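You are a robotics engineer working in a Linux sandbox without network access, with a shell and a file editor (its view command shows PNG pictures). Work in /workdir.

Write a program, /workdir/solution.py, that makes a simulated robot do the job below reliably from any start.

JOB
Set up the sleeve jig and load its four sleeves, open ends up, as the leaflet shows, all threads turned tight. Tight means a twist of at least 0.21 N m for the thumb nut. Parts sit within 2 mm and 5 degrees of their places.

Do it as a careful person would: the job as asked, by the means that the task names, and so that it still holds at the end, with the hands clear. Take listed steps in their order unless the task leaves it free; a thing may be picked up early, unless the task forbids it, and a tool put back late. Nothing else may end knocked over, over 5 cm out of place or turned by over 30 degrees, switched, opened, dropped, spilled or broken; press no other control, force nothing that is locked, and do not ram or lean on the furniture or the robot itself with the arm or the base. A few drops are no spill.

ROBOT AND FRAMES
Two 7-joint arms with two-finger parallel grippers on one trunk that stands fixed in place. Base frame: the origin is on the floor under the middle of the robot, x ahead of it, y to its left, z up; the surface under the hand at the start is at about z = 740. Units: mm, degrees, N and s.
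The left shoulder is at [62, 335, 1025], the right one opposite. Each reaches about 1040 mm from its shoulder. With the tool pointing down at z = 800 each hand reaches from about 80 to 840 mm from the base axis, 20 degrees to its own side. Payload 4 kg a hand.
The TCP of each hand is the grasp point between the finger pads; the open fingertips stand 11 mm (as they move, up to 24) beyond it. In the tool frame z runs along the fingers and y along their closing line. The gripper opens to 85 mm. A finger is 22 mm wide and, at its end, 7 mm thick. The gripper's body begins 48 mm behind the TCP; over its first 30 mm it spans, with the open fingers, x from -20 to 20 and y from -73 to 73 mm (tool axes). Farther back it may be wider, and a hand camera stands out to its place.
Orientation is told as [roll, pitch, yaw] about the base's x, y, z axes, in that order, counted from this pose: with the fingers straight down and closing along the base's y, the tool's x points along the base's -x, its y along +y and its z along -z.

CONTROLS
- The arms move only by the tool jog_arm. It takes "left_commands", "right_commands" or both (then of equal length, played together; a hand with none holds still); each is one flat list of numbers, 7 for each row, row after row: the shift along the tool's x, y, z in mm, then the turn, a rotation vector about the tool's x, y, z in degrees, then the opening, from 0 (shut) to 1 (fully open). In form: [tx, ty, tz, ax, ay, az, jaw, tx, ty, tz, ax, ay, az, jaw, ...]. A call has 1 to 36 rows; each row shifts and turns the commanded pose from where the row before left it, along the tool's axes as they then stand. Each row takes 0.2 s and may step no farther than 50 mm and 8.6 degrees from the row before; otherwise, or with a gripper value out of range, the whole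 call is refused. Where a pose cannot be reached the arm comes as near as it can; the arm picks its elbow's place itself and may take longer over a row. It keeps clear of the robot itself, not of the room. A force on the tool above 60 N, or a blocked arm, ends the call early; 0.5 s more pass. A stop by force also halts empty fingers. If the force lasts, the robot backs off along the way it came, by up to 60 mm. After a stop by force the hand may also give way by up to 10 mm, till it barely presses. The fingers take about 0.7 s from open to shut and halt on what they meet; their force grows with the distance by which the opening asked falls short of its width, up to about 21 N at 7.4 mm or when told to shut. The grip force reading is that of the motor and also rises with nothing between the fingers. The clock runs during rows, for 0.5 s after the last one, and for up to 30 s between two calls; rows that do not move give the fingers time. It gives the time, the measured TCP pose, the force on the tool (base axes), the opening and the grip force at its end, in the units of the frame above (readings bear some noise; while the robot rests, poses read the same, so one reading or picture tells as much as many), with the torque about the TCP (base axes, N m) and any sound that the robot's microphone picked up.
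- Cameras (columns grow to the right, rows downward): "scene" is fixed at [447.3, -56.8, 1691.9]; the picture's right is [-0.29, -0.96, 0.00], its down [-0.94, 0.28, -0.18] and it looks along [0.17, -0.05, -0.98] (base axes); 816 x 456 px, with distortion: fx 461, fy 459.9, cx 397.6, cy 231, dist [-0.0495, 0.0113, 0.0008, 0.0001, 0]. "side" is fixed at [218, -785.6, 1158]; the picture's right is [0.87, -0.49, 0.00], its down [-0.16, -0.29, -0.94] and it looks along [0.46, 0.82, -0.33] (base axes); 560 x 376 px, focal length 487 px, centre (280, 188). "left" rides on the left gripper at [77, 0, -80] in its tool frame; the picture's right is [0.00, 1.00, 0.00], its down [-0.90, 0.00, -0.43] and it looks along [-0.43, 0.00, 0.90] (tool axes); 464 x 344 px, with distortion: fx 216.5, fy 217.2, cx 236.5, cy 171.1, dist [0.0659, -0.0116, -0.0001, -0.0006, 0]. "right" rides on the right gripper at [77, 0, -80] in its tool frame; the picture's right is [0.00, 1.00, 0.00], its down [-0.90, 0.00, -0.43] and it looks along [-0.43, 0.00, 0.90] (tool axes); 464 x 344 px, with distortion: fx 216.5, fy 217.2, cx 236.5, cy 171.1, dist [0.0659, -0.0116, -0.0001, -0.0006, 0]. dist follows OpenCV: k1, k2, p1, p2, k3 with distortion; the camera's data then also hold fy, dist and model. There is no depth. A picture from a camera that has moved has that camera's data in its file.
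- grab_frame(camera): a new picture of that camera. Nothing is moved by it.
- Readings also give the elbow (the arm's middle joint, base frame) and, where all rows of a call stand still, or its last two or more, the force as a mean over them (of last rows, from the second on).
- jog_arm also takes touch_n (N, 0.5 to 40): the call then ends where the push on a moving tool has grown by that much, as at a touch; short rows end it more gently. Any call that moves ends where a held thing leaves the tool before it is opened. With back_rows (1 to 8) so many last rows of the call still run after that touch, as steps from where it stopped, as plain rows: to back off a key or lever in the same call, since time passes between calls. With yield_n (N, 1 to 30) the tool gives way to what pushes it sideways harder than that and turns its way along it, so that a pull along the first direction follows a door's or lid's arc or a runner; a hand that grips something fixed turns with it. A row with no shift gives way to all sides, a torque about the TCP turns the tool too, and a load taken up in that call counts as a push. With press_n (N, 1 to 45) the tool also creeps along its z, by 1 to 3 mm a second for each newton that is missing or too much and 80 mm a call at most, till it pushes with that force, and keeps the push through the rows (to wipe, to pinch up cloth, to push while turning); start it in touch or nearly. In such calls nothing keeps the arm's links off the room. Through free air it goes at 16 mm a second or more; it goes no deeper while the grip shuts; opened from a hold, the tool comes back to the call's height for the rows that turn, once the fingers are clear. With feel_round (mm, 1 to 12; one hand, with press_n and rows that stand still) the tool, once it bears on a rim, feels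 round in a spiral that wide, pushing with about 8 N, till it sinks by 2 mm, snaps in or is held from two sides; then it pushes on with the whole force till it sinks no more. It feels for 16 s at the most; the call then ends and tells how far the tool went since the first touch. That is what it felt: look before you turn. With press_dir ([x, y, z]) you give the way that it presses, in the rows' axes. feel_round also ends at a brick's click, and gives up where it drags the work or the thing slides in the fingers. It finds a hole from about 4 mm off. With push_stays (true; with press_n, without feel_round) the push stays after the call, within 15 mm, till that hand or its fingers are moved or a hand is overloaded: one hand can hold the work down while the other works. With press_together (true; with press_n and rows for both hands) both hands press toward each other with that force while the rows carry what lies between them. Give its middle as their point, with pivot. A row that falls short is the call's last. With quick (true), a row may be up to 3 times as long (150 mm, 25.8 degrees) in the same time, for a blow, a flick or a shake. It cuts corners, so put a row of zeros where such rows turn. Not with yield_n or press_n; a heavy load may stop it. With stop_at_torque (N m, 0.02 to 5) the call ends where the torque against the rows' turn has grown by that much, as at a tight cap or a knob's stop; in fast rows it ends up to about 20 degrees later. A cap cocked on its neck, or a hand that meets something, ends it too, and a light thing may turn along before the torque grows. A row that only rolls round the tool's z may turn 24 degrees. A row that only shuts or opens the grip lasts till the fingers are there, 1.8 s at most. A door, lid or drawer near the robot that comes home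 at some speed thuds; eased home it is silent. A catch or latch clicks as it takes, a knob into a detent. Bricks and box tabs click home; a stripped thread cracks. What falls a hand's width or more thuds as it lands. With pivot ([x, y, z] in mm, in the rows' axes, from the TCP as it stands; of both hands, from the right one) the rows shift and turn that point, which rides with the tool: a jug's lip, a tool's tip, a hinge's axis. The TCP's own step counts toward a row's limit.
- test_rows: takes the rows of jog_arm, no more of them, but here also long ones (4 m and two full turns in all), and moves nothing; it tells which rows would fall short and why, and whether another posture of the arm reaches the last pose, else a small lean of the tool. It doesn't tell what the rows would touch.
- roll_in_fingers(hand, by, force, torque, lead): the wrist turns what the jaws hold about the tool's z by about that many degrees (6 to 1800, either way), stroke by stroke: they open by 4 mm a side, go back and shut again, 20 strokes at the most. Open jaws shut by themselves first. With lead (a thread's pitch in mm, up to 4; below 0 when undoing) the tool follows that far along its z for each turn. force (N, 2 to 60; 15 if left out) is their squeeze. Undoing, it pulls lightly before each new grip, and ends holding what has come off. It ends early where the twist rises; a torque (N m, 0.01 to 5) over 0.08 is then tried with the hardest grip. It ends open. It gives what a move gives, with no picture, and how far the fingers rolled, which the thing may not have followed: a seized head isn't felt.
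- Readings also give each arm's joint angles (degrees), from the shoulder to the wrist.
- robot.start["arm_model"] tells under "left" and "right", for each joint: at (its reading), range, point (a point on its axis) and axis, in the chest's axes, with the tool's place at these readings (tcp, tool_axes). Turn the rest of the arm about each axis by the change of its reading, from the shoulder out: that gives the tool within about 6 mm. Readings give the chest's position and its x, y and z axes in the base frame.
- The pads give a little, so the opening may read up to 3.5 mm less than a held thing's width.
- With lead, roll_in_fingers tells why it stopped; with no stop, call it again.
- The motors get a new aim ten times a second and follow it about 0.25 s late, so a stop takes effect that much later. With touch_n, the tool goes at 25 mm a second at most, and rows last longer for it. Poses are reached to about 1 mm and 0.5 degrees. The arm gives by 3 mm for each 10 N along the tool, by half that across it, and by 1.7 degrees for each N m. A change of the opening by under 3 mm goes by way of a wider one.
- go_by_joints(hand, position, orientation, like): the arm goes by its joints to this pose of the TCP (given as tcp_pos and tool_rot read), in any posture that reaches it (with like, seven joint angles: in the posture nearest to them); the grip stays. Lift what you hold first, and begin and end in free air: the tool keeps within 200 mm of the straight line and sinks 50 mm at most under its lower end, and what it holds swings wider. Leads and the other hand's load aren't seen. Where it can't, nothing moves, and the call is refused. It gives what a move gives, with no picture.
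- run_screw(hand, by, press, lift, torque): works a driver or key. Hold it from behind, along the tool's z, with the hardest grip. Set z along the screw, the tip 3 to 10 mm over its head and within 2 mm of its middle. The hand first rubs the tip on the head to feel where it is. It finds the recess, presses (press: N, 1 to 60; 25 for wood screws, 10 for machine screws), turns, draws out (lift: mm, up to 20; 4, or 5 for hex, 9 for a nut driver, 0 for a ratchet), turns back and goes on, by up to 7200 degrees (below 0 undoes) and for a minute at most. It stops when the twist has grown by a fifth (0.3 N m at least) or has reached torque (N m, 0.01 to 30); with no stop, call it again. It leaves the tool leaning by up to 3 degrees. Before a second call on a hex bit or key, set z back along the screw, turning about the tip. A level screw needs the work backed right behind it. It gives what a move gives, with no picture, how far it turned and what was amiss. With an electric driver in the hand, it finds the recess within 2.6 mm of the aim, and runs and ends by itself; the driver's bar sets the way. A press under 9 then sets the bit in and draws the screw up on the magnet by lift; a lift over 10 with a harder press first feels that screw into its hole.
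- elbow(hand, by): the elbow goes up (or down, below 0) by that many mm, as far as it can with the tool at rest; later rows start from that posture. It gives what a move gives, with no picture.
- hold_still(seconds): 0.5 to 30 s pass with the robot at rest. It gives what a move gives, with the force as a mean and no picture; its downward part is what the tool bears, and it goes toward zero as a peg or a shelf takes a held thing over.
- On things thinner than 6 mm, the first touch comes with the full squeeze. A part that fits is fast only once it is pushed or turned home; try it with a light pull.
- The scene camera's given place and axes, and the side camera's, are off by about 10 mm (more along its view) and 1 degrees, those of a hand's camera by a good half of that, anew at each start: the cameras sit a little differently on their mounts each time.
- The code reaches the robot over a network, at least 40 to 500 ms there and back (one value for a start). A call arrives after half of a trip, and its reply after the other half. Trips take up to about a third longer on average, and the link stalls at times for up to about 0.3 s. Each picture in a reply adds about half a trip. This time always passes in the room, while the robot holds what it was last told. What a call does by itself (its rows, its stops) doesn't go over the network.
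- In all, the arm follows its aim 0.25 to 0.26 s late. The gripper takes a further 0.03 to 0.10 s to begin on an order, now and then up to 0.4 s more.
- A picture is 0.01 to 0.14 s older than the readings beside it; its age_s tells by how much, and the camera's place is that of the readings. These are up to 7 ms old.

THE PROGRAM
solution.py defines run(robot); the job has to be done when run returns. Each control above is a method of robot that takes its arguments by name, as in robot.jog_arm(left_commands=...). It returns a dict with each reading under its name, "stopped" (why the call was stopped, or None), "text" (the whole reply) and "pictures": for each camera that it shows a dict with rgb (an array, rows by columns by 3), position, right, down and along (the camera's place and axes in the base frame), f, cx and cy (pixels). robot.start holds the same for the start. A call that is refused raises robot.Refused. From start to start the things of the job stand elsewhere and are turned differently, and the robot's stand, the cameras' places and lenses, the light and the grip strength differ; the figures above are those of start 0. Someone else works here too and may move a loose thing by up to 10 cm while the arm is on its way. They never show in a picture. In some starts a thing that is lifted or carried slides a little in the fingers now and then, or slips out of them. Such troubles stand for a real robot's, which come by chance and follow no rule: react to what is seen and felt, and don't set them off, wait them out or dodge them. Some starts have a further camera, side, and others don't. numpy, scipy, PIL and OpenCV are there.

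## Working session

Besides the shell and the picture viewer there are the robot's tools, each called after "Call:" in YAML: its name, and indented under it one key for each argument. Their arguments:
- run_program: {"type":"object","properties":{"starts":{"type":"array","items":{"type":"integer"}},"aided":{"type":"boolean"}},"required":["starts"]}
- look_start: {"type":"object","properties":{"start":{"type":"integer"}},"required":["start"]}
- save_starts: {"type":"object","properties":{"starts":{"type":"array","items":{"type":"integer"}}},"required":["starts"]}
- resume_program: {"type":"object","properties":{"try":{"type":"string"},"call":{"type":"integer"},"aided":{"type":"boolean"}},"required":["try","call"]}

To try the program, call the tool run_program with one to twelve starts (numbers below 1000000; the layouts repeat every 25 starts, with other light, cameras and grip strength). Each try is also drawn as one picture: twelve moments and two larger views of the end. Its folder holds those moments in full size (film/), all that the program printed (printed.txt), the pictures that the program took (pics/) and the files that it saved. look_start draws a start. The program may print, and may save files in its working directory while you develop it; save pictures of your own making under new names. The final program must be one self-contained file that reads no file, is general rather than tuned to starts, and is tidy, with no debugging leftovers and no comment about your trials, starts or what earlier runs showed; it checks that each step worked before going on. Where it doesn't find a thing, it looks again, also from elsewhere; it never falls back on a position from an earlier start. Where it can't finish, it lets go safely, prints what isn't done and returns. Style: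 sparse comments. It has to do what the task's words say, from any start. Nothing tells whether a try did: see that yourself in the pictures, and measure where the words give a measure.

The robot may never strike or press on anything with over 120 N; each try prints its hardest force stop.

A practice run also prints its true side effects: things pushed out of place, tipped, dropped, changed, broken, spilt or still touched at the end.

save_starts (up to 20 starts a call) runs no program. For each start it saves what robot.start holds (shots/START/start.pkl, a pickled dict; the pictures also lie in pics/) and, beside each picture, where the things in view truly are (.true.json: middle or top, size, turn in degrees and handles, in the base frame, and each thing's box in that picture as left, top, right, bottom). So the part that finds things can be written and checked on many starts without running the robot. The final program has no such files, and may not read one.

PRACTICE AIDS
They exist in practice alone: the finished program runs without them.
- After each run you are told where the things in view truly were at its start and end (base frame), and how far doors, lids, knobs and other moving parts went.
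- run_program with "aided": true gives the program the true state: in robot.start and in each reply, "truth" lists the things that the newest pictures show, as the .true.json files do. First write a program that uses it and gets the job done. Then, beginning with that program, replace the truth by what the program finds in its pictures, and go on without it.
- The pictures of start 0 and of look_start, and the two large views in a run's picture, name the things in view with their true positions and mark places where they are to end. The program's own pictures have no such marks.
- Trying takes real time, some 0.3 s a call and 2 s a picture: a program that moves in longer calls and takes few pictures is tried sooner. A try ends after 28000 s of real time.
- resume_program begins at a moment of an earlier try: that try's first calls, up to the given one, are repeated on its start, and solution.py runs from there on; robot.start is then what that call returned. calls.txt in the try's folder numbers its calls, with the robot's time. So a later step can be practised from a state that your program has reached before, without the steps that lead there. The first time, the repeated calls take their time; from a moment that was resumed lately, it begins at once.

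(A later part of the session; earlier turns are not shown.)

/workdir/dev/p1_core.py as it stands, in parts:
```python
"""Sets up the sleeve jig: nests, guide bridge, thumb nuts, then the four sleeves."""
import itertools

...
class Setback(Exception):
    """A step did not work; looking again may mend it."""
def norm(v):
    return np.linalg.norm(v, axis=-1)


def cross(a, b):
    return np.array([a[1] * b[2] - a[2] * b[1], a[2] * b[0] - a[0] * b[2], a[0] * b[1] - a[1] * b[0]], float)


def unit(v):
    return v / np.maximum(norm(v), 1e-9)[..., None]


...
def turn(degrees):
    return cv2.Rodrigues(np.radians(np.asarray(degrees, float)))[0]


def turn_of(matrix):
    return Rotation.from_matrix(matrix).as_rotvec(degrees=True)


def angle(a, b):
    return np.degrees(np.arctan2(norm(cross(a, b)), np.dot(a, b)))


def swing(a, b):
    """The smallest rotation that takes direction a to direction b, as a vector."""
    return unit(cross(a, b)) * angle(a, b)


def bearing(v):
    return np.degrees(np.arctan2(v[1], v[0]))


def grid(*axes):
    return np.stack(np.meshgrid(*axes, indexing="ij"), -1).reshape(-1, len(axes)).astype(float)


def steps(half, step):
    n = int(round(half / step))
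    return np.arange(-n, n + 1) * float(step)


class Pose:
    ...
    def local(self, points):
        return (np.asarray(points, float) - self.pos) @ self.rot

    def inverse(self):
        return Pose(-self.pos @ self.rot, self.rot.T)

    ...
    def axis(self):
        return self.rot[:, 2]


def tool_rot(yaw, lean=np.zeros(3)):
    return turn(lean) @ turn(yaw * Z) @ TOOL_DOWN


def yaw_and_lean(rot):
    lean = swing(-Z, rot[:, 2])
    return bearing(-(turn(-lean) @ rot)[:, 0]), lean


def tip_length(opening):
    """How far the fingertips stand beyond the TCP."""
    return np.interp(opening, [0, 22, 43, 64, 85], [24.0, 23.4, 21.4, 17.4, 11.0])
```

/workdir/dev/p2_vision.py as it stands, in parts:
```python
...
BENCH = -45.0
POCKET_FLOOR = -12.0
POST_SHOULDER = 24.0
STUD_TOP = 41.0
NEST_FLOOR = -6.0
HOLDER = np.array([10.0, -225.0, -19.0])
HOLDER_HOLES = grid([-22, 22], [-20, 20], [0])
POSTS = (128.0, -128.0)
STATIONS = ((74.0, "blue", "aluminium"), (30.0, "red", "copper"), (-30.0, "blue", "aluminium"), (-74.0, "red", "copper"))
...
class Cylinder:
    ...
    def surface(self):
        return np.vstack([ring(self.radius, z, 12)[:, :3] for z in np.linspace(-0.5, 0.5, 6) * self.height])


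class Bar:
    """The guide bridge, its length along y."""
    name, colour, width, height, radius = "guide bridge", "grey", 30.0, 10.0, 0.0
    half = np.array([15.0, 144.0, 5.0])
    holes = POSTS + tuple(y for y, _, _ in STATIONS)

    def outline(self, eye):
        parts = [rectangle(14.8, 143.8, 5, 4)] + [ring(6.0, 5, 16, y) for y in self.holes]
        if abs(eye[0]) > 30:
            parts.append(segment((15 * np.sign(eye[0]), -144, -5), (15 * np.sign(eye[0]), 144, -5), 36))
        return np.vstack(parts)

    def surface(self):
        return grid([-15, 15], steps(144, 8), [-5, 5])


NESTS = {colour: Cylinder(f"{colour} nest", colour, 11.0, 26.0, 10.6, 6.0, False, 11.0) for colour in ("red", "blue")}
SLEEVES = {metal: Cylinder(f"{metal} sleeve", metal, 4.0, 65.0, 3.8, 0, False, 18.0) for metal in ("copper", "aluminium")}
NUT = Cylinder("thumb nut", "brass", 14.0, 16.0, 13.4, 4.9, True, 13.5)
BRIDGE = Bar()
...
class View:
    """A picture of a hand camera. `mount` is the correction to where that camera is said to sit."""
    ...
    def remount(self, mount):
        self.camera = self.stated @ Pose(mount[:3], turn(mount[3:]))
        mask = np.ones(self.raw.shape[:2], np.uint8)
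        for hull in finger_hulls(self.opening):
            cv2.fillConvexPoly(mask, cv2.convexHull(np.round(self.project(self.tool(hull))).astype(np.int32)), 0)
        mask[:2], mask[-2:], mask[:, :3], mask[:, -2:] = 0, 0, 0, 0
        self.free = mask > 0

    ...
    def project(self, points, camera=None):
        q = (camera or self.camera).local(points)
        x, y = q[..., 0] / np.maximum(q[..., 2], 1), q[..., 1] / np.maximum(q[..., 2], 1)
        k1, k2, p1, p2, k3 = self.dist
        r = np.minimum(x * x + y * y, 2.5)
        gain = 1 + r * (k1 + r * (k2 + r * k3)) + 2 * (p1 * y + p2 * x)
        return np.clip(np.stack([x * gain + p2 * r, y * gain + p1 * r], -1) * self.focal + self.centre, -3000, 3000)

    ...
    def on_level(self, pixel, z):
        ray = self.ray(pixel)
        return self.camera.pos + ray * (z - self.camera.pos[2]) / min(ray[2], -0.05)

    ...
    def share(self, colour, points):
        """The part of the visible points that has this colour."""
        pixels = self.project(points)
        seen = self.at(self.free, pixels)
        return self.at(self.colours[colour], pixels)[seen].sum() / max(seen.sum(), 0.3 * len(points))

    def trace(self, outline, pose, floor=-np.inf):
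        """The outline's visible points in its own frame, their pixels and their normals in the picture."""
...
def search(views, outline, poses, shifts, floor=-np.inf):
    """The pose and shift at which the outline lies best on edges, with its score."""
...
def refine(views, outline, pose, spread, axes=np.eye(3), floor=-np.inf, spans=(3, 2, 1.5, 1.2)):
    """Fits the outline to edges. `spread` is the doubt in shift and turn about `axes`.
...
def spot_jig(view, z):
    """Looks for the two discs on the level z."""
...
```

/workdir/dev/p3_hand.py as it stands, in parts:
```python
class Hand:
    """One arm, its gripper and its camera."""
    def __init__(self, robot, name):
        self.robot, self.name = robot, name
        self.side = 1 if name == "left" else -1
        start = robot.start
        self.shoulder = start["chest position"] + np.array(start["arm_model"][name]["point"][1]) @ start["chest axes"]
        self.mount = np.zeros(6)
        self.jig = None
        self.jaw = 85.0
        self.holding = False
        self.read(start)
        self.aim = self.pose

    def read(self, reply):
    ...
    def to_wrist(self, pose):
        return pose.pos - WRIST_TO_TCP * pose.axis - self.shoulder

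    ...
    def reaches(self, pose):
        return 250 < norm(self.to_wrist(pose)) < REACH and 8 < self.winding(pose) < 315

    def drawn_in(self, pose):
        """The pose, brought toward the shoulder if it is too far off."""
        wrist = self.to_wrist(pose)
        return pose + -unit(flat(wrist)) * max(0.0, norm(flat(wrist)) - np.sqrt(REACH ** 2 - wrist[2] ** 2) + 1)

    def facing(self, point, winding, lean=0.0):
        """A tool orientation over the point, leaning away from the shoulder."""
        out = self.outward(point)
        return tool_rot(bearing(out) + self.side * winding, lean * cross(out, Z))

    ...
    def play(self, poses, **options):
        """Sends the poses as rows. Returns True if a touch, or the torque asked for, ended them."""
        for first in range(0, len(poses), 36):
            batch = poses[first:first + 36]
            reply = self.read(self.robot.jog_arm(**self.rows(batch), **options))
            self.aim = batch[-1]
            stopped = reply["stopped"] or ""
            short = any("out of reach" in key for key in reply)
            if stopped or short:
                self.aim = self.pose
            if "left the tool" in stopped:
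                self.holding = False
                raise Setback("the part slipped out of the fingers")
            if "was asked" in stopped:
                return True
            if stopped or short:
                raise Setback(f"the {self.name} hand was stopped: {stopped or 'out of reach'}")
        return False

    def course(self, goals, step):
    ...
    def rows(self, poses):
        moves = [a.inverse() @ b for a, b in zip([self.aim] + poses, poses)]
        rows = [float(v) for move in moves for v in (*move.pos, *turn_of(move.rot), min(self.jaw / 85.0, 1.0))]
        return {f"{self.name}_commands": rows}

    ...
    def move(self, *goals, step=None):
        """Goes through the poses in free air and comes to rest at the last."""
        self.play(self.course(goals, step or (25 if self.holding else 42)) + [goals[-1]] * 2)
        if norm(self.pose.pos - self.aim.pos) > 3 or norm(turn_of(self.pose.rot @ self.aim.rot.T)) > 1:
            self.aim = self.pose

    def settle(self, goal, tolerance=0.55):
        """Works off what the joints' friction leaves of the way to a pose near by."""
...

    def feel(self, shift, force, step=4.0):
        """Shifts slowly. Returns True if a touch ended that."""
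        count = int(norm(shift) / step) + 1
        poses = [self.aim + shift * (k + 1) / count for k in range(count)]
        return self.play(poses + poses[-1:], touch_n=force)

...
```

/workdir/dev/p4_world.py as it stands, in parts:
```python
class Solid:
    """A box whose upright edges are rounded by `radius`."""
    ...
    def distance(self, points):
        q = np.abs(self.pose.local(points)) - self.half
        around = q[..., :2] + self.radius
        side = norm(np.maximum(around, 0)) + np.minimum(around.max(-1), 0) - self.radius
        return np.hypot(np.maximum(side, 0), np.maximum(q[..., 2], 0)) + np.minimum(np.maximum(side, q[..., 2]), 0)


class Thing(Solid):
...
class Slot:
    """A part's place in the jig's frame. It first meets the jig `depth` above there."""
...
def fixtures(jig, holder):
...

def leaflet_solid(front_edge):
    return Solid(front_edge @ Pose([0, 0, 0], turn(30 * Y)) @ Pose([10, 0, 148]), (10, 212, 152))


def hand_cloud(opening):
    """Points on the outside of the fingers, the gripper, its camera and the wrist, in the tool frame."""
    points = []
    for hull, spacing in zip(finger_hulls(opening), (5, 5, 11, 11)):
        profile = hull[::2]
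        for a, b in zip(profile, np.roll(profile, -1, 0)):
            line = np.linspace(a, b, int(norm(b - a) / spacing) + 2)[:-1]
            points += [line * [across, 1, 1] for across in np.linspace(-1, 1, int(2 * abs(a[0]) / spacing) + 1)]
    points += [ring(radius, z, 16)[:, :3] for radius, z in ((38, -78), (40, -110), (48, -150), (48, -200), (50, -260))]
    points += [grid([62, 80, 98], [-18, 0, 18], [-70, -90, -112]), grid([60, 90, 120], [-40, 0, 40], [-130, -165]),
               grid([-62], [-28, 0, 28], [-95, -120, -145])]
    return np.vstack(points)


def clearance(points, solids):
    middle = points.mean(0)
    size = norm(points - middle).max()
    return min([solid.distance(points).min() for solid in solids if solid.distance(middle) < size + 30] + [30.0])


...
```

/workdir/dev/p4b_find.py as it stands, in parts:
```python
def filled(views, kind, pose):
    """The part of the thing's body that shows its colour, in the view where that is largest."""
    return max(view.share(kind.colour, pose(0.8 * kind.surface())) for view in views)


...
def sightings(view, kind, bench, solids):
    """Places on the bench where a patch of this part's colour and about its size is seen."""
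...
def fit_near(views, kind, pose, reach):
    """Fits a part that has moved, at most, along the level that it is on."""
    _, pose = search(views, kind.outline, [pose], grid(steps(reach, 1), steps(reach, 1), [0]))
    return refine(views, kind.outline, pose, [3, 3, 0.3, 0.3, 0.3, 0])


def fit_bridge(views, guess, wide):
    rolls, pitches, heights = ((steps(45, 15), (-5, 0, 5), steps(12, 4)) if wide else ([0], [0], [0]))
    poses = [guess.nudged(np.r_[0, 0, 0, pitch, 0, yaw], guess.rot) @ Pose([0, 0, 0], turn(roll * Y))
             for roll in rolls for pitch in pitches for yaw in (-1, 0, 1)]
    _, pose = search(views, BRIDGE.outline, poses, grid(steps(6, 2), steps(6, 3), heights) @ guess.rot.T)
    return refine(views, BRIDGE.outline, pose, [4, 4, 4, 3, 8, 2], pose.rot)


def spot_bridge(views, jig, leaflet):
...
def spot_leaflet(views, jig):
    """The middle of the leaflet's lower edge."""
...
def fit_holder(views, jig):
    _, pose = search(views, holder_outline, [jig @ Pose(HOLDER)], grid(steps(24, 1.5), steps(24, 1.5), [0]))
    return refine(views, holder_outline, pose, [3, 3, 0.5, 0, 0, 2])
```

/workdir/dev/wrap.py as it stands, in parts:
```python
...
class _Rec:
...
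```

View /tmp/m.png

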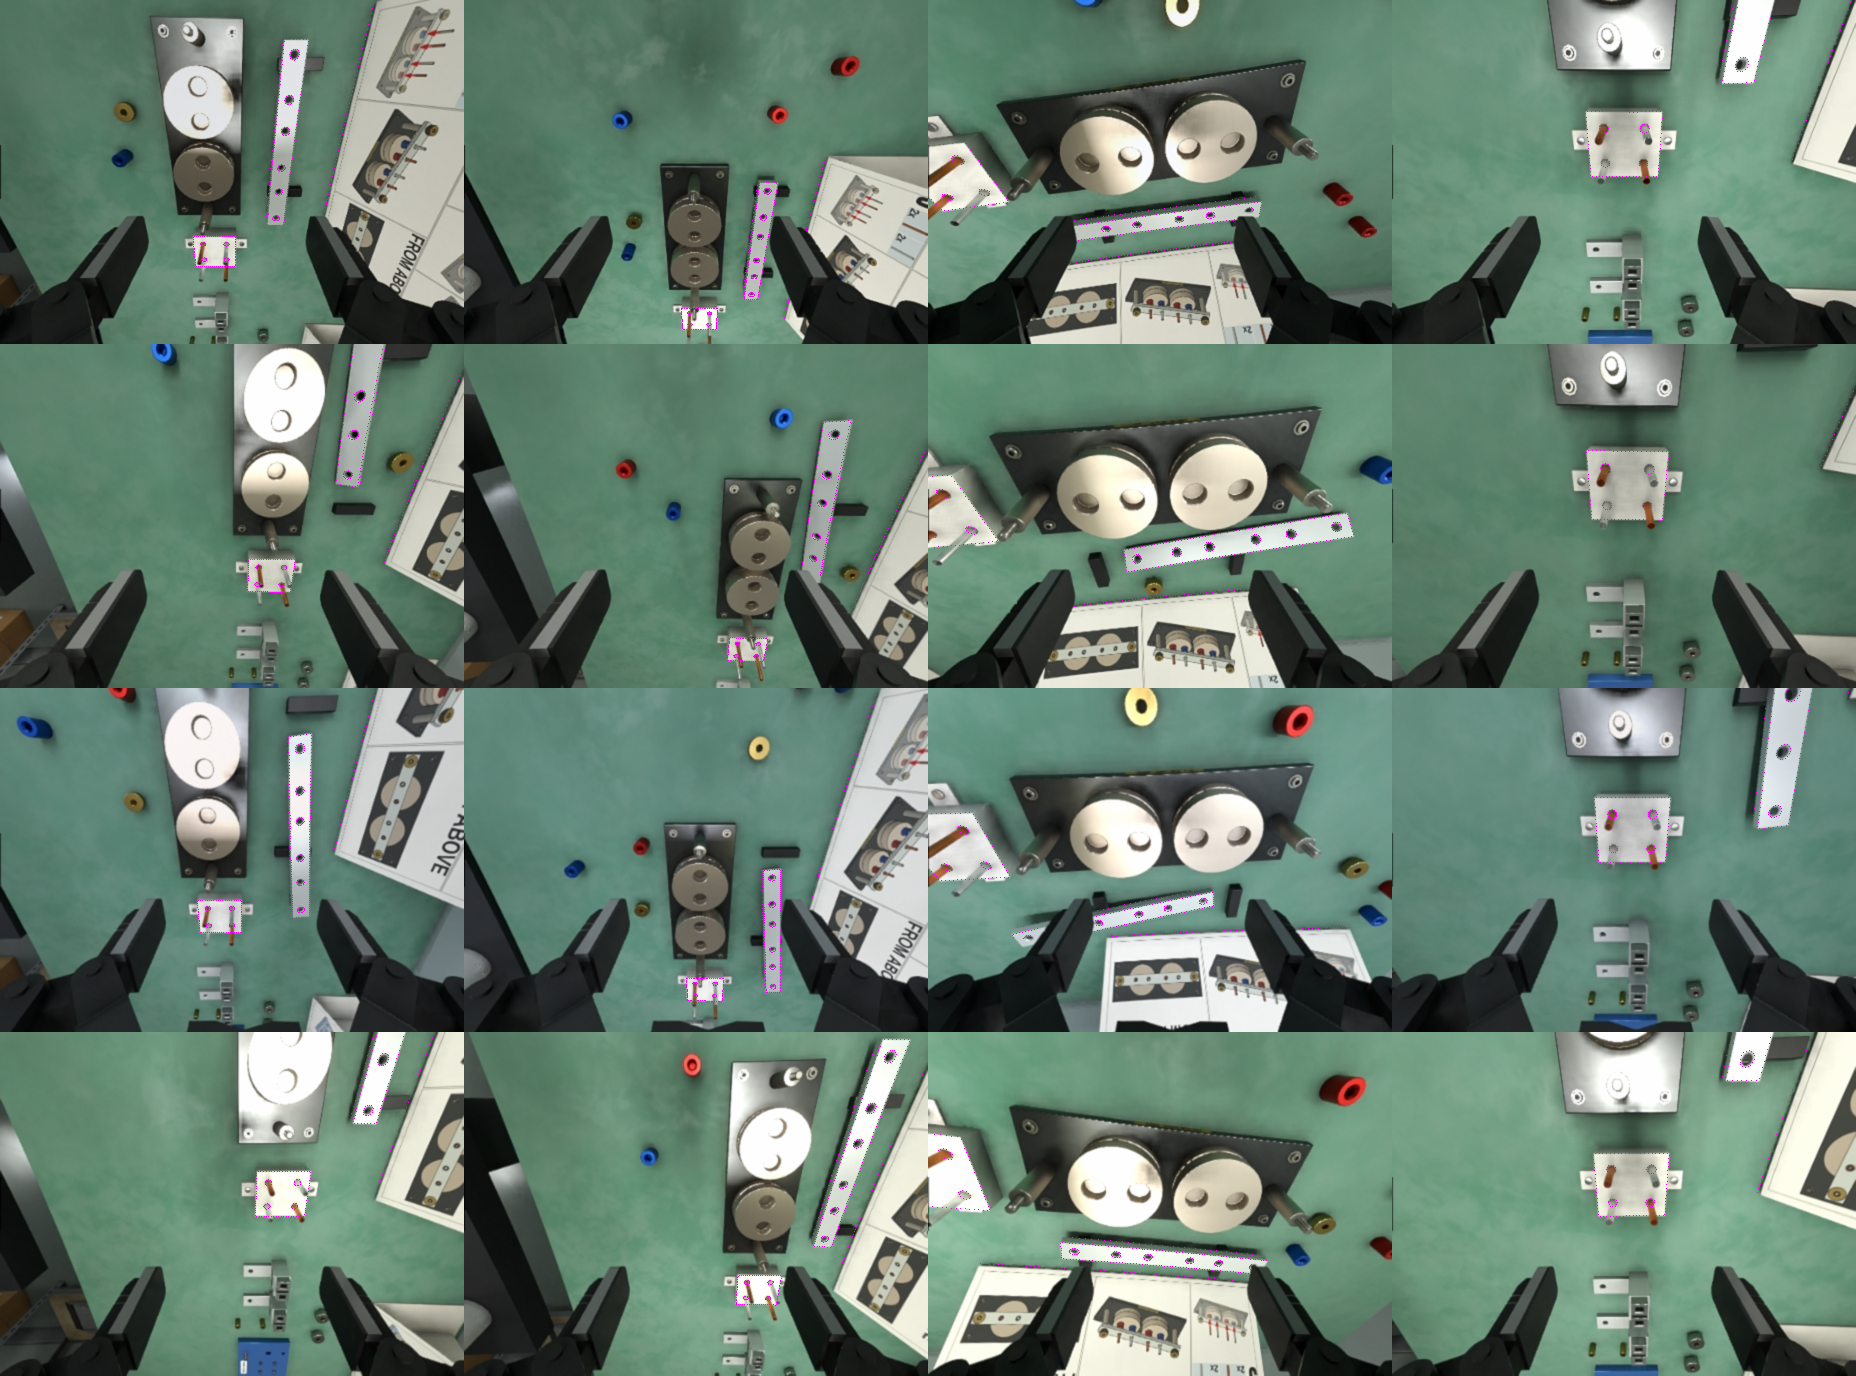

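```bash
cd /workdir; python3 - <<'E'
p='dev/p3_hand.py'; s=open(p).read()
s=s.replace("        self.holding = False\n        self.read(start)","        self.load = None\n        self.read(start)")
s=s.replace('''            if "left the tool" in stopped:
                self.holding = False
                raise Setback("the part slipped out of the fingers")
''','''            if self.load and ("left the tool" in stopped or self.opening < self.load.kind.width / 3):
                name, self.load = self.load.kind.name, None
                raise Setback(f"the {name} slipped out of the fingers")
''')
s=s.replace("(25 if self.holding else 42)","(25 if self.load else 42)")
s=s[:s.index("    def feel(")]+'''    def feel(self, goal, force, step=5.0):
        """Goes slowly to the pose. Returns True if a touch ended that."""
        return self.play(self.course([goal], step) + [goal], touch_n=force)

    def feel_for_hole(self, width):
        self.read(self.robot.jog_arm(**self.rows([self.aim] * 2), press_n=10, feel_round=width,
                                     press_dir=[float(v) for v in -Z @ self.pose.rot]))
        self.aim = self.pose
        self.feel(self.aim + -4 * Z, 2, 1.5)

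    def screw(self, by, lead, torque):
        self.load = None
        reply = self.read(self.robot.roll_in_fingers(hand=self.name, by=by, lead=lead, torque=torque))
        self.aim, self.jaw = self.pose, self.opening
        return reply

    def open(self, width):
        self.jaw, self.load = width, None
        self.play([self.aim])

    def shut(self):
        self.jaw = 0.0
        self.play([self.aim])

    def look(self):
        picture = self.robot.grab_frame(camera=self.name)["pictures"][self.name]
        return View(picture, self.mount, self.pose, self.opening)
'''
open(p,'w').write(s)
p='dev/p2_vision.py'; s=open(p).read()
s=s.replace("10.6, 6.0, False, 11.0)","10.6, 6.0, False, 12.0)").replace("3.8, 0, False, 18.0)","3.8, 0, False, 17.0)")
s=s.replace('''    name, colour, width, height, radius = "guide bridge", "grey", 30.0, 10.0, 0.0
''','''    name, colour, width, height, radius, through = "guide bridge", "grey", 30.0, 10.0, 0.0, True
''')
open(p,'w').write(s)
p='dev/p4_world.py'; s=open(p).read()
s=s[:s.index("def clearance(")]+'''def gaps(points, solids, limit):
    """The distance from the points to each solid that may be within the limit."""
    middle = points.mean(0)
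    size = norm(points - middle).max()
    return np.array([solid.distance(points).min() for solid in solids if solid.distance(middle) < size + limit] + [limit])


def crowding(points, solids):
    near = gaps(points, solids, 10.0)
    return np.inf if near.min() < 0.5 else 0.6 * (np.maximum(10 - near, 0) ** 2).sum()


def frame_along(axis, yaw=0.0):
    return turn(swing(Z, axis)) @ turn(yaw * Z) if axis[2] > -0.99 else turn(180 * X) @ turn(yaw * Z)


def lean_of(tool):
    return angle(tool.axis, -Z)


def grasps(thing, bench):
    """Ways to grip a thing: (tool pose, cost)."""
    kind, pose = thing.kind, thing.pose

    def tool(tips, closing, along):
        across = cross(closing, along)
        lowest = tips[2] - 11 * abs(across[2]) - (kind.width / 2 + 12) * abs(closing[2])
        return Pose(tips + max(0.0, bench + 1.5 - lowest) * Z - tip_length(kind.width) * along, np.c_[across, closing, along])
    if kind is BRIDGE:
        length = pose.rot[:, 1]
        across = unit(cross(length, Z))
        down = cross(length, across)
        for side, roll, pitch, shift in itertools.product((1, -1), steps(32, 8), (0, 12, -12), (0, 25, -25)):
            rot = turn(roll * length) @ turn(pitch * across)
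            if abs(rot @ down @ pose.axis) > 0.8:
                yield (tool(pose.pos + shift * length + 10 * rot @ down, side * rot @ across, rot @ down),
                       2 * abs(roll) + abs(pitch) + 0.8 * abs(shift))
    elif abs(pose.axis[2]) > 0.75:
        up = pose.axis * np.sign(pose.axis[2])
        inverted = pose.axis[2] < 0 and not kind.through
        for yaw, lean in itertools.product(range(0, 360, 15), (0, 10, -10, 20, -20, 32, -32, 48, -48)):
            forward, closing, _ = frame_along(up, yaw).T
            sine = np.sin(np.radians(lean))
            tips = pose.pos + up * (kind.height / 2 - kind.grip_depth + 11 * abs(sine)) + 7 * sine * forward
            yield (tool(tips, closing, turn(-lean * closing) @ -up), abs(lean) + (150 if inverted and abs(lean) < 40 else 0))
    else:
        across = unit(cross(pose.axis, Z))
        for side, end in itertools.product((1, -1), (1, -1) if kind.through else (1,)):
            for lean, cost in ((48, 0), (54, 4), (40, 8), (35, 14), (0, 150), (20, 160), (-20, 160), (-35, 170)):
                along = turn(-lean * end * across) @ cross(across, pose.axis) * -1
                along = along if along[2] < 0 else -along
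                middle = pose.pos + end * pose.axis * max(kind.height / 2 - 14, 0) * (cost < 100)
                yield tool(middle + 9 * along, side * across, along), cost


def held(thing, tool):
    """The thing in the tool's frame, as the pads will hold it."""
    pose = tool.inverse() @ thing.pose
    if thing.kind.through and pose.axis[2] > 0:
        pose = pose @ Pose([0, 0, 0], turn(180 * Y))
    straight = pose.rot[:, 1] if thing.kind is BRIDGE else pose.axis
    return Thing(thing.kind, Pose(pose.pos * [1, 0, 1], turn(swing(straight, straight * [1, 0, 1])) @ pose.rot))


def seatings(seat, load):
    """The tool poses that put the held part at `seat`."""
    back = load.pose.inverse()
    return [seat @ Pose([0, 0, 0], turn(spin * Z)) @ back for spin in range(0, 360, 180 if load.kind is BRIDGE else 15)]


def nearest_seating(seat, load, tool):
    if load.kind is BRIDGE:
        return max(seatings(seat, load), key=lambda pose: np.trace(pose.rot.T @ tool.rot))
    part = tool @ load.pose
    return Pose(seat.pos, turn(swing(part.axis, seat.axis)) @ part.rot) @ load.pose.inverse()
'''
s=s.replace('''def hand_cloud(opening):''','''@functools.lru_cache
def hand_cloud(opening):''')
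s=s.replace('''def leaflet_solid(front_edge):
    return Solid(front_edge @ Pose([0, 0, 0], turn(30 * Y)) @ Pose([10, 0, 148]), (10, 212, 152))''','''def leaflet_solid(lower_edge):
    return Solid(lower_edge @ Pose([0, 0, 0], turn(30 * Y)) @ Pose([20, 0, 148]), (22, 218, 155))''')
open(p,'w').write(s)
p='dev/p1_core.py'; s=open(p).read()
s=s.replace("import itertools","import functools\nimport itertools")
open(p,'w').write(s)
E
cat >> dev/p4b_find.py <<'E'


def identify(view, kind, place, bench):
    """The best-fitting way for a round part to rest on the bench near this place, with its score."""
    def fit(pose):
        pose, support = fit_near([view], kind, pose, 6)
        return support * filled([view], kind, pose), pose
    pixel = view.project(place)
    return fit(Pose(view.on_level(pixel, bench + kind.height / 2)))


def fit_held(view, load):
    """The held part's pose in the tool frame, allowing for a slide or a twist between the pads."""
    kind, tool = load.kind, view.tool
    pads = Pose([0, 0, 14])
    poses = [tool @ pads @ Pose([0, 0, 0], turn(tilt * Y)) @ pads.inverse() @ load.pose for tilt in steps(24, 3)]
    spread = np.array([2, 0.4, 2, 5, 1.5, 0.3] if kind is BRIDGE else [1, 0.4, 1.5, 0.5, 1.5, 0.5])
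    best = refine([view], kind.outline, tool @ load.pose, spread, tool.rot)
    _, slid = search([view], kind.outline, poses, grid(steps(8, 1), [0], steps(12, 1)) @ tool.rot.T)
    other = refine([view], kind.outline, slid, spread, tool.rot)
    pose, support = other if other[1] > best[1] + 0.08 else best
    return tool.inverse() @ pose, support
E
cat > dev/p5_job.py <<'E'


class Job:
    APPROACH = 65.0
    THREAD_LEAD = 1.25
    TWIST = 0.32

    def __init__(self, robot):
        self.hands = self.right, self.left = Hand(robot, "right"), Hand(robot, "left")
        self.jig = self.holder = self.leaflet = None
        self.fixed, self.loose = [], []
        bridge_top = POST_SHOULDER + BRIDGE.height
        self.bridge = Slot(BRIDGE, 0, POST_SHOULDER, STUD_TOP, 25)
        self.slots = ([Slot(NESTS[colour], y, POCKET_FLOOR, 0, 40) for y, colour, _ in STATIONS] + [self.bridge]
                      + [Slot(NUT, y, bridge_top, STUD_TOP, 4) for y in POSTS]
                      + [Slot(SLEEVES[metal], y, NEST_FLOOR, bridge_top, 55) for y, _, metal in STATIONS])

    @property
    def bench(self):
        return self.jig.pos[2] + BENCH

    def fitted(self):
        return [slot.thing for slot in self.slots if slot.thing]

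    def solids(self, but=None):
        return self.fixed + [thing for thing in self.loose + self.fitted() if thing is not but]

    # Moving about

    def route(self, hand, goal):
        """The lowest way to the goal that keeps the hand and its load clear of everything."""
        start, solids = hand.aim, self.solids()
        if not solids:
            return [goal]
        cloud = hand_cloud(round(max(hand.jaw, hand.opening)))
        if hand.load:
            cloud = np.vstack([cloud, hand.load.pose(hand.load.kind.surface())])

        def room(pose):
            return gaps(pose(cloud), solids, 20.0).min()
        ends = [(pose.pos, room(pose)) for pose in (start, goal)]

        def shortfall(pose):
            return min([16.0] + [gap - 1.5 + 0.1 * norm(pose.pos - end) for end, gap in ends]) - room(pose)
        routes = [[goal]]
        for back, rise in itertools.product((0, 90), (0, 25, 55, 90, 140)):
            level = max(start.pos[2], goal.pos[2]) + rise
            via = [hand.drawn_in(pose + (level - pose.pos[2]) * Z + -back * X) for pose in (start, goal)]
            routes.append([pose for pose, end in zip(via, (start, goal)) if norm(pose.pos - end.pos) > 3] + [goal])
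        best = (np.inf, None)
        for goals in routes:
            best = min(best, (max(map(shortfall, hand.course(goals, 16))), goals), key=lambda option: option[0])
            if best[0] <= 0:
                break
        if best[0] > 9:
            raise Setback("there is no clear way for the hand")
        return best[1]

    def park(self, hand):
        if not hand.parked:
            hand.move(*self.route(hand, Pose([330, 430 * hand.side, 1000], tool_rot(90 * hand.side))))
            hand.parked = True

    def travel(self, hand, goal):
        self.park(self.left if hand is self.right else self.right)
        hand.parked = False
        hand.move(*self.route(hand, goal))

    def look_from(self, hand, pose):
        self.travel(hand, hand.drawn_in(pose))
        return hand.look()

    def look_down(self, hand, place, yaw=90):
        hand.jaw = 85.0
        return self.look_from(hand, Pose(place, tool_rot(hand.side * yaw)))

    # Finding things

    def find_jig(self):
        for place in ((560, -60, 1020), (560, -280, 1020), (520, 120, 1020), (420, -100, 1060), (640, -200, 1040)):
            view = self.look_down(self.right, place)
            self.jig = spot_jig(view, 740 - BENCH)
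            if self.jig:
                self.lay_out(self.jig @ Pose(HOLDER), self.jig @ Pose([170, 0, BENCH]))
                return view
        raise Setback("the jig was not found")

    def lay_out(self, holder, leaflet_edge):
        self.holder, self.leaflet = holder, leaflet_solid(leaflet_edge)
        self.fixed = fixtures(self.jig, holder) + [self.leaflet, leaflet_solid(self.jig @ Pose([170, -570, BENCH]))]

    def calibrate(self, hand, views, stances):
        for extra in (stances, ((150, 20), (60, 25), (240, 15))):
            for winding, lean in extra:
                rot = hand.facing(self.jig.pos, winding, lean)
                views.append(self.look_from(hand, Pose(self.jig.pos - 125 * rot[:, 2], rot)))
            hand.mount, hand.jig, agreement = calibrate(views, self.jig, hand is self.left)
            _dbg('calibrated', hand.name, hand.mount, hand.jig.pos, bearing(hand.jig.rot[:, 0]), agreement)
            for view in views:
                view.remount(hand.mount)
            if agreement > 0.65:
                return
        raise Setback(f"the {hand.name} camera could not be calibrated on the jig")

    def get_bearings(self):
        right = [self.find_jig(), self.look_down(self.right, self.jig([-20, 170, 215]))]
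        self.calibrate(self.right, right, ((200, 10), (110, 35), (20, 10), (20, 35)))
        self.jig = self.right.jig
        holder_view = self.look_down(self.right, self.jig(HOLDER) + 140 * Z)
        left = [self.look_down(self.left, self.jig([-20, 220, 215]))]
        self.calibrate(self.left, left, ((200, 20), (110, 35), (25, 20)))
        holder, support = fit_holder([holder_view], self.jig)
        edge = spot_leaflet(right + left, self.jig)
        _dbg('holder', self.jig.local(holder.pos), support, 'leaflet', edge and self.jig.local(edge.pos))
        self.lay_out(holder, edge or self.jig @ Pose([170, 0, BENCH]))
        self.read_holder(holder_view)
        self.take_stock(right + left + [holder_view])

    def read_holder(self, view):
        for hole in HOLDER_HOLES:
            pose = self.holder @ Pose(hole + (HOLE_FLOOR + 32.5) * Z)
            kind = SLEEVES["copper" if filled([view], SLEEVES["copper"], pose) > 0.25 else "aluminium"]
            if fit_near([view], kind, pose, 1)[1] > 0.3 and self.is_new(pose.pos, kind):
                self.loose.append(Thing(kind, pose))

    def is_new(self, place, kind):
        return all(thing.distance(place) > 6 for thing in self.loose + self.fitted() if thing.kind is kind)

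    def notice(self, views):
        """Forgets loose things whose places show bare bench and adds the round parts seen instead."""
        for view, thing in itertools.product(views, self.loose):
            if view.share("bench", thing.pose(0.6 * thing.kind.surface())) > 0.75 and thing in self.loose:
                _dbg('gone', thing.kind.name, thing.pose.pos)
                self.loose.remove(thing)
        found = [(*identify(view, kind, place, self.bench), kind) for view in views for kind in (*NESTS.values(), NUT)
                 for place in sightings(view, kind, self.bench, self.fixed + self.fitted()) if self.is_new(place, kind)]
        for score, pose, kind in sorted(found, key=lambda fit: -fit[0]):
            if score > 0.25 and self.is_new(pose.pos, kind):
                _dbg('noticed', kind.name, pose.pos, pose.axis, score)
                self.loose.append(Thing(kind, pose))

    def take_stock(self, views):
        self.notice(views)
        if not any(thing.kind is BRIDGE for thing in self.loose + self.fitted()):
            guess = spot_bridge(views, self.jig, self.leaflet)
            pose, support = fit_bridge(views, guess, True) if guess else (None, 0)
            _dbg('bridge', pose and pose.pos, pose and turn_of(pose.rot), support)
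            if support > 0.45:
                self.loose.append(Thing(BRIDGE, pose))

    def search_for(self, kind):
        views = []
        for hand, x, y, yaw in ((self.right, -20, 120, 90), (self.right, -20, -110, 90), (self.right, 30, -60, 180),
                                (self.right, -150, -60, 20), (self.left, -20, 200, 90), (self.left, 30, 200, 170),
                                (self.left, -150, 200, 20), (self.left, -20, 0, 90)):
            views.append(self.look_down(hand, self.jig([x, y, 215]), yaw))
            self.read_holder(views[-1])
            if len(views) > 1:
                self.take_stock(views)
            if any(thing.kind is kind for thing in self.loose):
                return
        raise Setback(f"no {kind.name} was found")

    def examine(self, thing, view):
        """Corrects a loose thing's pose from a close view."""
        kind = thing.kind
        if kind is BRIDGE:
            _, pose = search([view], kind.outline, [thing.pose], grid(steps(4, 1), steps(110, 2), [0]) @ thing.pose.rot.T)
            pose, support = refine([view], kind.outline, pose, [3, 3, 0.7, 1, 1, 2], pose.rot)
        elif norm(self.holder.local(thing.pose.pos)) < 40:
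            pose, support = refine([view], kind.outline, thing.pose, [0.5, 0.5, 0.2, 0.7, 0.7, 0])
        else:
            pose, support = fit_near([view], kind, thing.pose, 9)
        _dbg('examined', kind.name, pose.pos, pose.axis, support, filled([view], kind, pose), _truth(kind, pose))
        if support < 0.35 or filled([view], kind, pose) < 0.2:
            self.loose.remove(thing)
            self.notice([view])
            raise Setback(f"the {kind.name} is not where it was seen")
        thing.pose = pose
        self.notice([view])

    # Taking and setting down

    def plan_grip(self, slot):
        """The cheapest (hand, thing, tool pose, opening) for fetching a part to the slot."""
        options = []
        for thing, hand in itertools.product(self.loose, self.hands):
            if thing.kind is slot.kind:
                for tool, cost in grasps(thing, self.bench):
                    if hand.reaches(tool):
                        cost += 8 * hand.parked + 0.04 * abs(hand.winding(tool) - hand.winding(hand.aim))
                        options.append((cost + 0.01 * norm(tool.pos - hand.aim.pos), hand, thing, tool))
        best, direct = (np.inf, None), {}
        for cost, hand, thing, tool in sorted(options, key=lambda option: option[0]):
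            load = held(thing, tool)
            key = (hand.name, *np.round(load.pose.axis, 2), *np.round(load.pose.pos / 4))
            if key not in direct:
                direct[key] = bool(self.ways_in(hand, slot, load))
            cost += 0 if direct[key] else 100
            for spare, extra in ((18, 0), (11, 12), (7, 30)):
                opening = thing.kind.width + spare
                if cost + extra < best[0]:
                    cloud = hand_cloud(opening)
                    sweep = np.vstack([tool(cloud - back * Z) for back in (0, 22, 44, self.APPROACH)])
                    total = cost + extra + crowding(sweep, self.solids(thing))
                    best = min(best, (total, (hand, thing, tool, opening)), key=lambda option: option[0])
        if best[1] is None:
            raise Setback(f"the {slot.kind.name} cannot be gripped where it is")
        _dbg('grip plan', best[1][0].name, best[1][2].pos, yaw_and_lean(best[1][2].rot), best[1][3], best[0])
        return best[1]

    def pick(self, slot):
        if not any(thing.kind is slot.kind for thing in self.loose):
            self.search_for(slot.kind)
        for _ in range(3):
            hand, thing, tool, opening = self.plan_grip(slot)
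            hand.jaw, before = opening, thing.pose
            self.examine(thing, self.look_from(hand, tool + -self.APPROACH * tool.axis))
            shift = thing.pose.pos - before.pos
            tool = thing.pose @ before.inverse() @ tool if thing.kind is BRIDGE else tool + shift
            if norm(shift) < 6 and crowding(tool(hand_cloud(opening)), self.solids(thing)) < np.inf:
                break
        else:
            raise Setback(f"the {slot.kind.name} keeps changing its place")
        hand.move(tool + -35 * tool.axis)
        if hand.feel(tool, 5) and norm(hand.pose.pos - tool.pos) > 3:
            self.loose.remove(thing)
            raise Setback(f"the fingers met something beside the {slot.kind.name}")
        hand.settle(tool, 1.2)
        hand.shut()
        self.loose.remove(thing)
        if not -3.5 < hand.opening - thing.kind.width < 3:
            raise Setback(f"the fingers missed the {slot.kind.name}")
        hand.load = held(thing, hand.pose)
        hand.move(hand.aim + 40 * Z, step=12)
        return hand

    def ways_in(self, hand, slot, load):
        return [tool for tool in seatings(hand.jig @ slot.seat, load)
                if lean_of(tool) < slot.max_lean and hand.reaches(tool + slot.depth * Z)]

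    def roomiest(self, hand, tools):
        cloud = hand_cloud(hand.load.kind.width + 9)
        costs = [crowding(tool(cloud), self.solids()) + 0.05 * abs(hand.winding(tool) - hand.winding(hand.aim))
                 + 0.1 * max(0, norm(hand.to_wrist(tool)) - 650) for tool in tools]
        return tools[np.argmin(costs)] if min(costs, default=np.inf) < np.inf else None

    def let_go(self, hand):
        hand.open(hand.opening + 9)
        hand.move(hand.aim + 55 * unit(Z - hand.aim.axis), step=20)

    def set_aside(self, hand):
        """Puts the held part on a bare piece of bench that both hands reach."""
        load = hand.load
        kind = load.kind
        spots = [Pose([x, y, self.bench + kind.height / 2], self.jig.rot) for x in self.jig.pos[0] - np.arange(130, 260, 40)
                 for y in steps(200, 40)]
        spots.sort(key=lambda spot: 0.1 * norm(spot.pos - [450, 0, self.bench])
                   - gaps(spot(kind.surface()), self.solids()[1:], 55.0).min())
        for spot, drop in itertools.product(spots[:5], (0, 4, 8)):
            tool = self.roomiest(hand, [tool for tool in seatings(spot + drop * Z, load) if hand.reaches(tool)])
            if tool:
                self.travel(hand, tool + 25 * Z)
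                hand.feel(tool + -(drop + 8) * Z, 3, 3)
                self.let_go(hand)
                self.loose.append(Thing(kind, Pose(spot.pos, frame_along(Z, bearing(spot.rot[:, 0])))))
                return
        raise Setback(f"there is no room to set the {kind.name} down")

    # Fitting

    def sight(self, hand, slot):
        """Measures the held part and its seat in one picture; returns the tool pose that joins them."""
        view = hand.look()
        before = hand.load.pose
        hand.load.pose, support = fit_held(view, hand.load)
        jig, agreement = refine([view], jig_outline, hand.jig, [0.7, 0.7, 0.1, 0, 0, 0.1])
        seat = (jig if agreement > 0.4 else hand.jig) @ slot.seat
        _dbg('held', slot.kind.name, hand.load.pose.pos - before.pos, turn_of(hand.load.pose.rot @ before.rot.T), support,
             _truth(slot.kind, hand.pose @ hand.load.pose), 'jig', jig.pos - hand.jig.pos, agreement)
        return nearest_seating(seat, hand.load, hand.aim)

    def push_down(self, hand, tool, slack):
        """Lowers the part until it bears; True if it is then within `slack` of its seat."""
        gap = np.inf
        for force in (5, 9, 12, 12):
            hand.feel(hand.aim + (tool.pos[2] - 5 - hand.aim.pos[2]) * Z, force, 3)
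            before, gap = gap, hand.pose.pos[2] - tool.pos[2]
            _dbg('gap', gap, hand.force)
            if gap < slack or gap > before - 0.5:
                break
        return gap < slack

    def seat(self, hand, slot, tool):
        slack = slot.depth - 0.3 if slot.kind is NUT else 1.5
        self.travel(hand, tool + (slot.depth + 14) * Z)
        for attempt in range(3):
            tool = self.sight(hand, slot)
            above = tool + (slot.depth + 3) * Z
            hand.move(above)
            hand.settle(above)
            if self.push_down(hand, tool, slack + (slot.kind is NUT)):
                return
            if attempt:
                hand.feel_for_hole(4)
                if self.push_down(hand, tool, slack):
                    return
            hand.move(hand.aim + (above.pos[2] + 11 - hand.aim.pos[2]) * Z, step=8)
        raise Setback(f"the {slot} does not go in")

    def tighten(self, hand):
        for _ in range(3):
            reply = hand.screw(1800, self.THREAD_LEAD, self.TWIST)
            _dbg(reply["text"][-700:])
            if reply["stopped"]:
                break

    def is_seated(self, hand, slot, view):
        seat = hand.jig @ slot.seat
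        _, pose = search([view], slot.kind.outline, [seat], grid([0], [0], np.arange(-3, 14)), self.rim(slot))
        pose, support = refine([view], slot.kind.outline, pose, [0.4, 0.4, 3, 0.5, 0.5, 0.1], floor=self.rim(slot))
        _dbg('seated?', slot, pose.pos - seat.pos, support, filled([view], slot.kind, pose), _truth(slot.kind, pose))
        return True

    def rim(self, slot):
        return self.jig.pos[2] + (0 if slot.kind in NESTS.values() else POST_SHOULDER + 10 * (slot.kind is not BRIDGE)) - 1

    def fit(self, slot):
        hand = self.pick(slot)
        tool = self.roomiest(hand, self.ways_in(hand, slot, hand.load))
        if tool is None:
            return self.set_aside(hand)
        self.seat(hand, slot, tool)
        if slot.kind is NUT:
            self.tighten(hand)
        self.let_go(hand)
        if self.is_seated(hand, slot, hand.look()):
            slot.thing = Thing(slot.kind, self.jig @ slot.seat)

    def recover(self):
        for hand in self.hands:
            if hand.load:
                hand.move(hand.aim + 30 * Z, step=10)
                self.set_aside(hand)
            elif not hand.parked:
                hand.open(max(hand.opening + 8, hand.jaw))
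                hand.move(hand.drawn_in(hand.aim + 55 * unit(Z - hand.aim.axis)), step=20)

    def do(self):
        self.get_bearings()
        for slot in self.slots:
            for _ in range(5):
                try:
                    _dbg('-----', slot)
                    self.fit(slot)
                except Setback as setback:
                    print(f"{slot}: {setback}")
                    self.recover()
                if slot.thing:
                    break
        for hand in self.hands:
            self.park(hand)


def run(robot):
    Job(robot).do()
E
python3 - <<'E'
p='/workdir/dev/p3_hand.py'; s=open(p).read()
s=s.replace("        self.load = None\n        self.read(start)","        self.load = None\n        self.parked = False\n        self.read(start)")
open(p,'w').write(s)
p='/workdir/dev/p2_vision.py'; s=open(p).read()
s=s.replace("HOLDER_HOLES = ","HOLE_FLOOR = -20.0\nHOLDER_HOLES = ",1)
open(p,'w').write(s)
E
cat >> dev/wrap.py <<'E'
def _dbg(*a):
    print(f'[{_REC.n} {_REC.clock():.0f}]', *[round(float(x), 2) if isinstance(x, float) else x for x in a], flush=True)
def _truth(kind, pose):
    t = _REC.truth
    if not t: return ''
    t = [q for q in (t['things'] if isinstance(t, dict) else t) if q['name'] == kind.name]
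    if not t: return 'truth: none'
    q = min(t, key=lambda q: norm(q['centre'] - pose.pos))
    return f"truth-est {np.array(q['centre']) - pose.pos} tilt {q['tilt']} yaw {q['yaw']}"
_Rec.clock = lambda s: next(r['clock'] for _, _, r in s.log[::-1] if 'clock' in r)
E
cat > dev/build.sh <<'E'
#!/bin/sh
cd /workdir; cat dev/p1_core.py dev/p2_vision.py dev/p3_hand.py dev/p4_world.py dev/p4b_find.py dev/p5_job.py dev/wrap.py $@ > solution.py; python3 -m py_compile solution.py; python3 -m pyflakes solution.py 2>/dev/null
E
chmod +x dev/build.sh; dev/build.sh; wc solution.py
```

```text
 1226  6972 57307 solution.py
```

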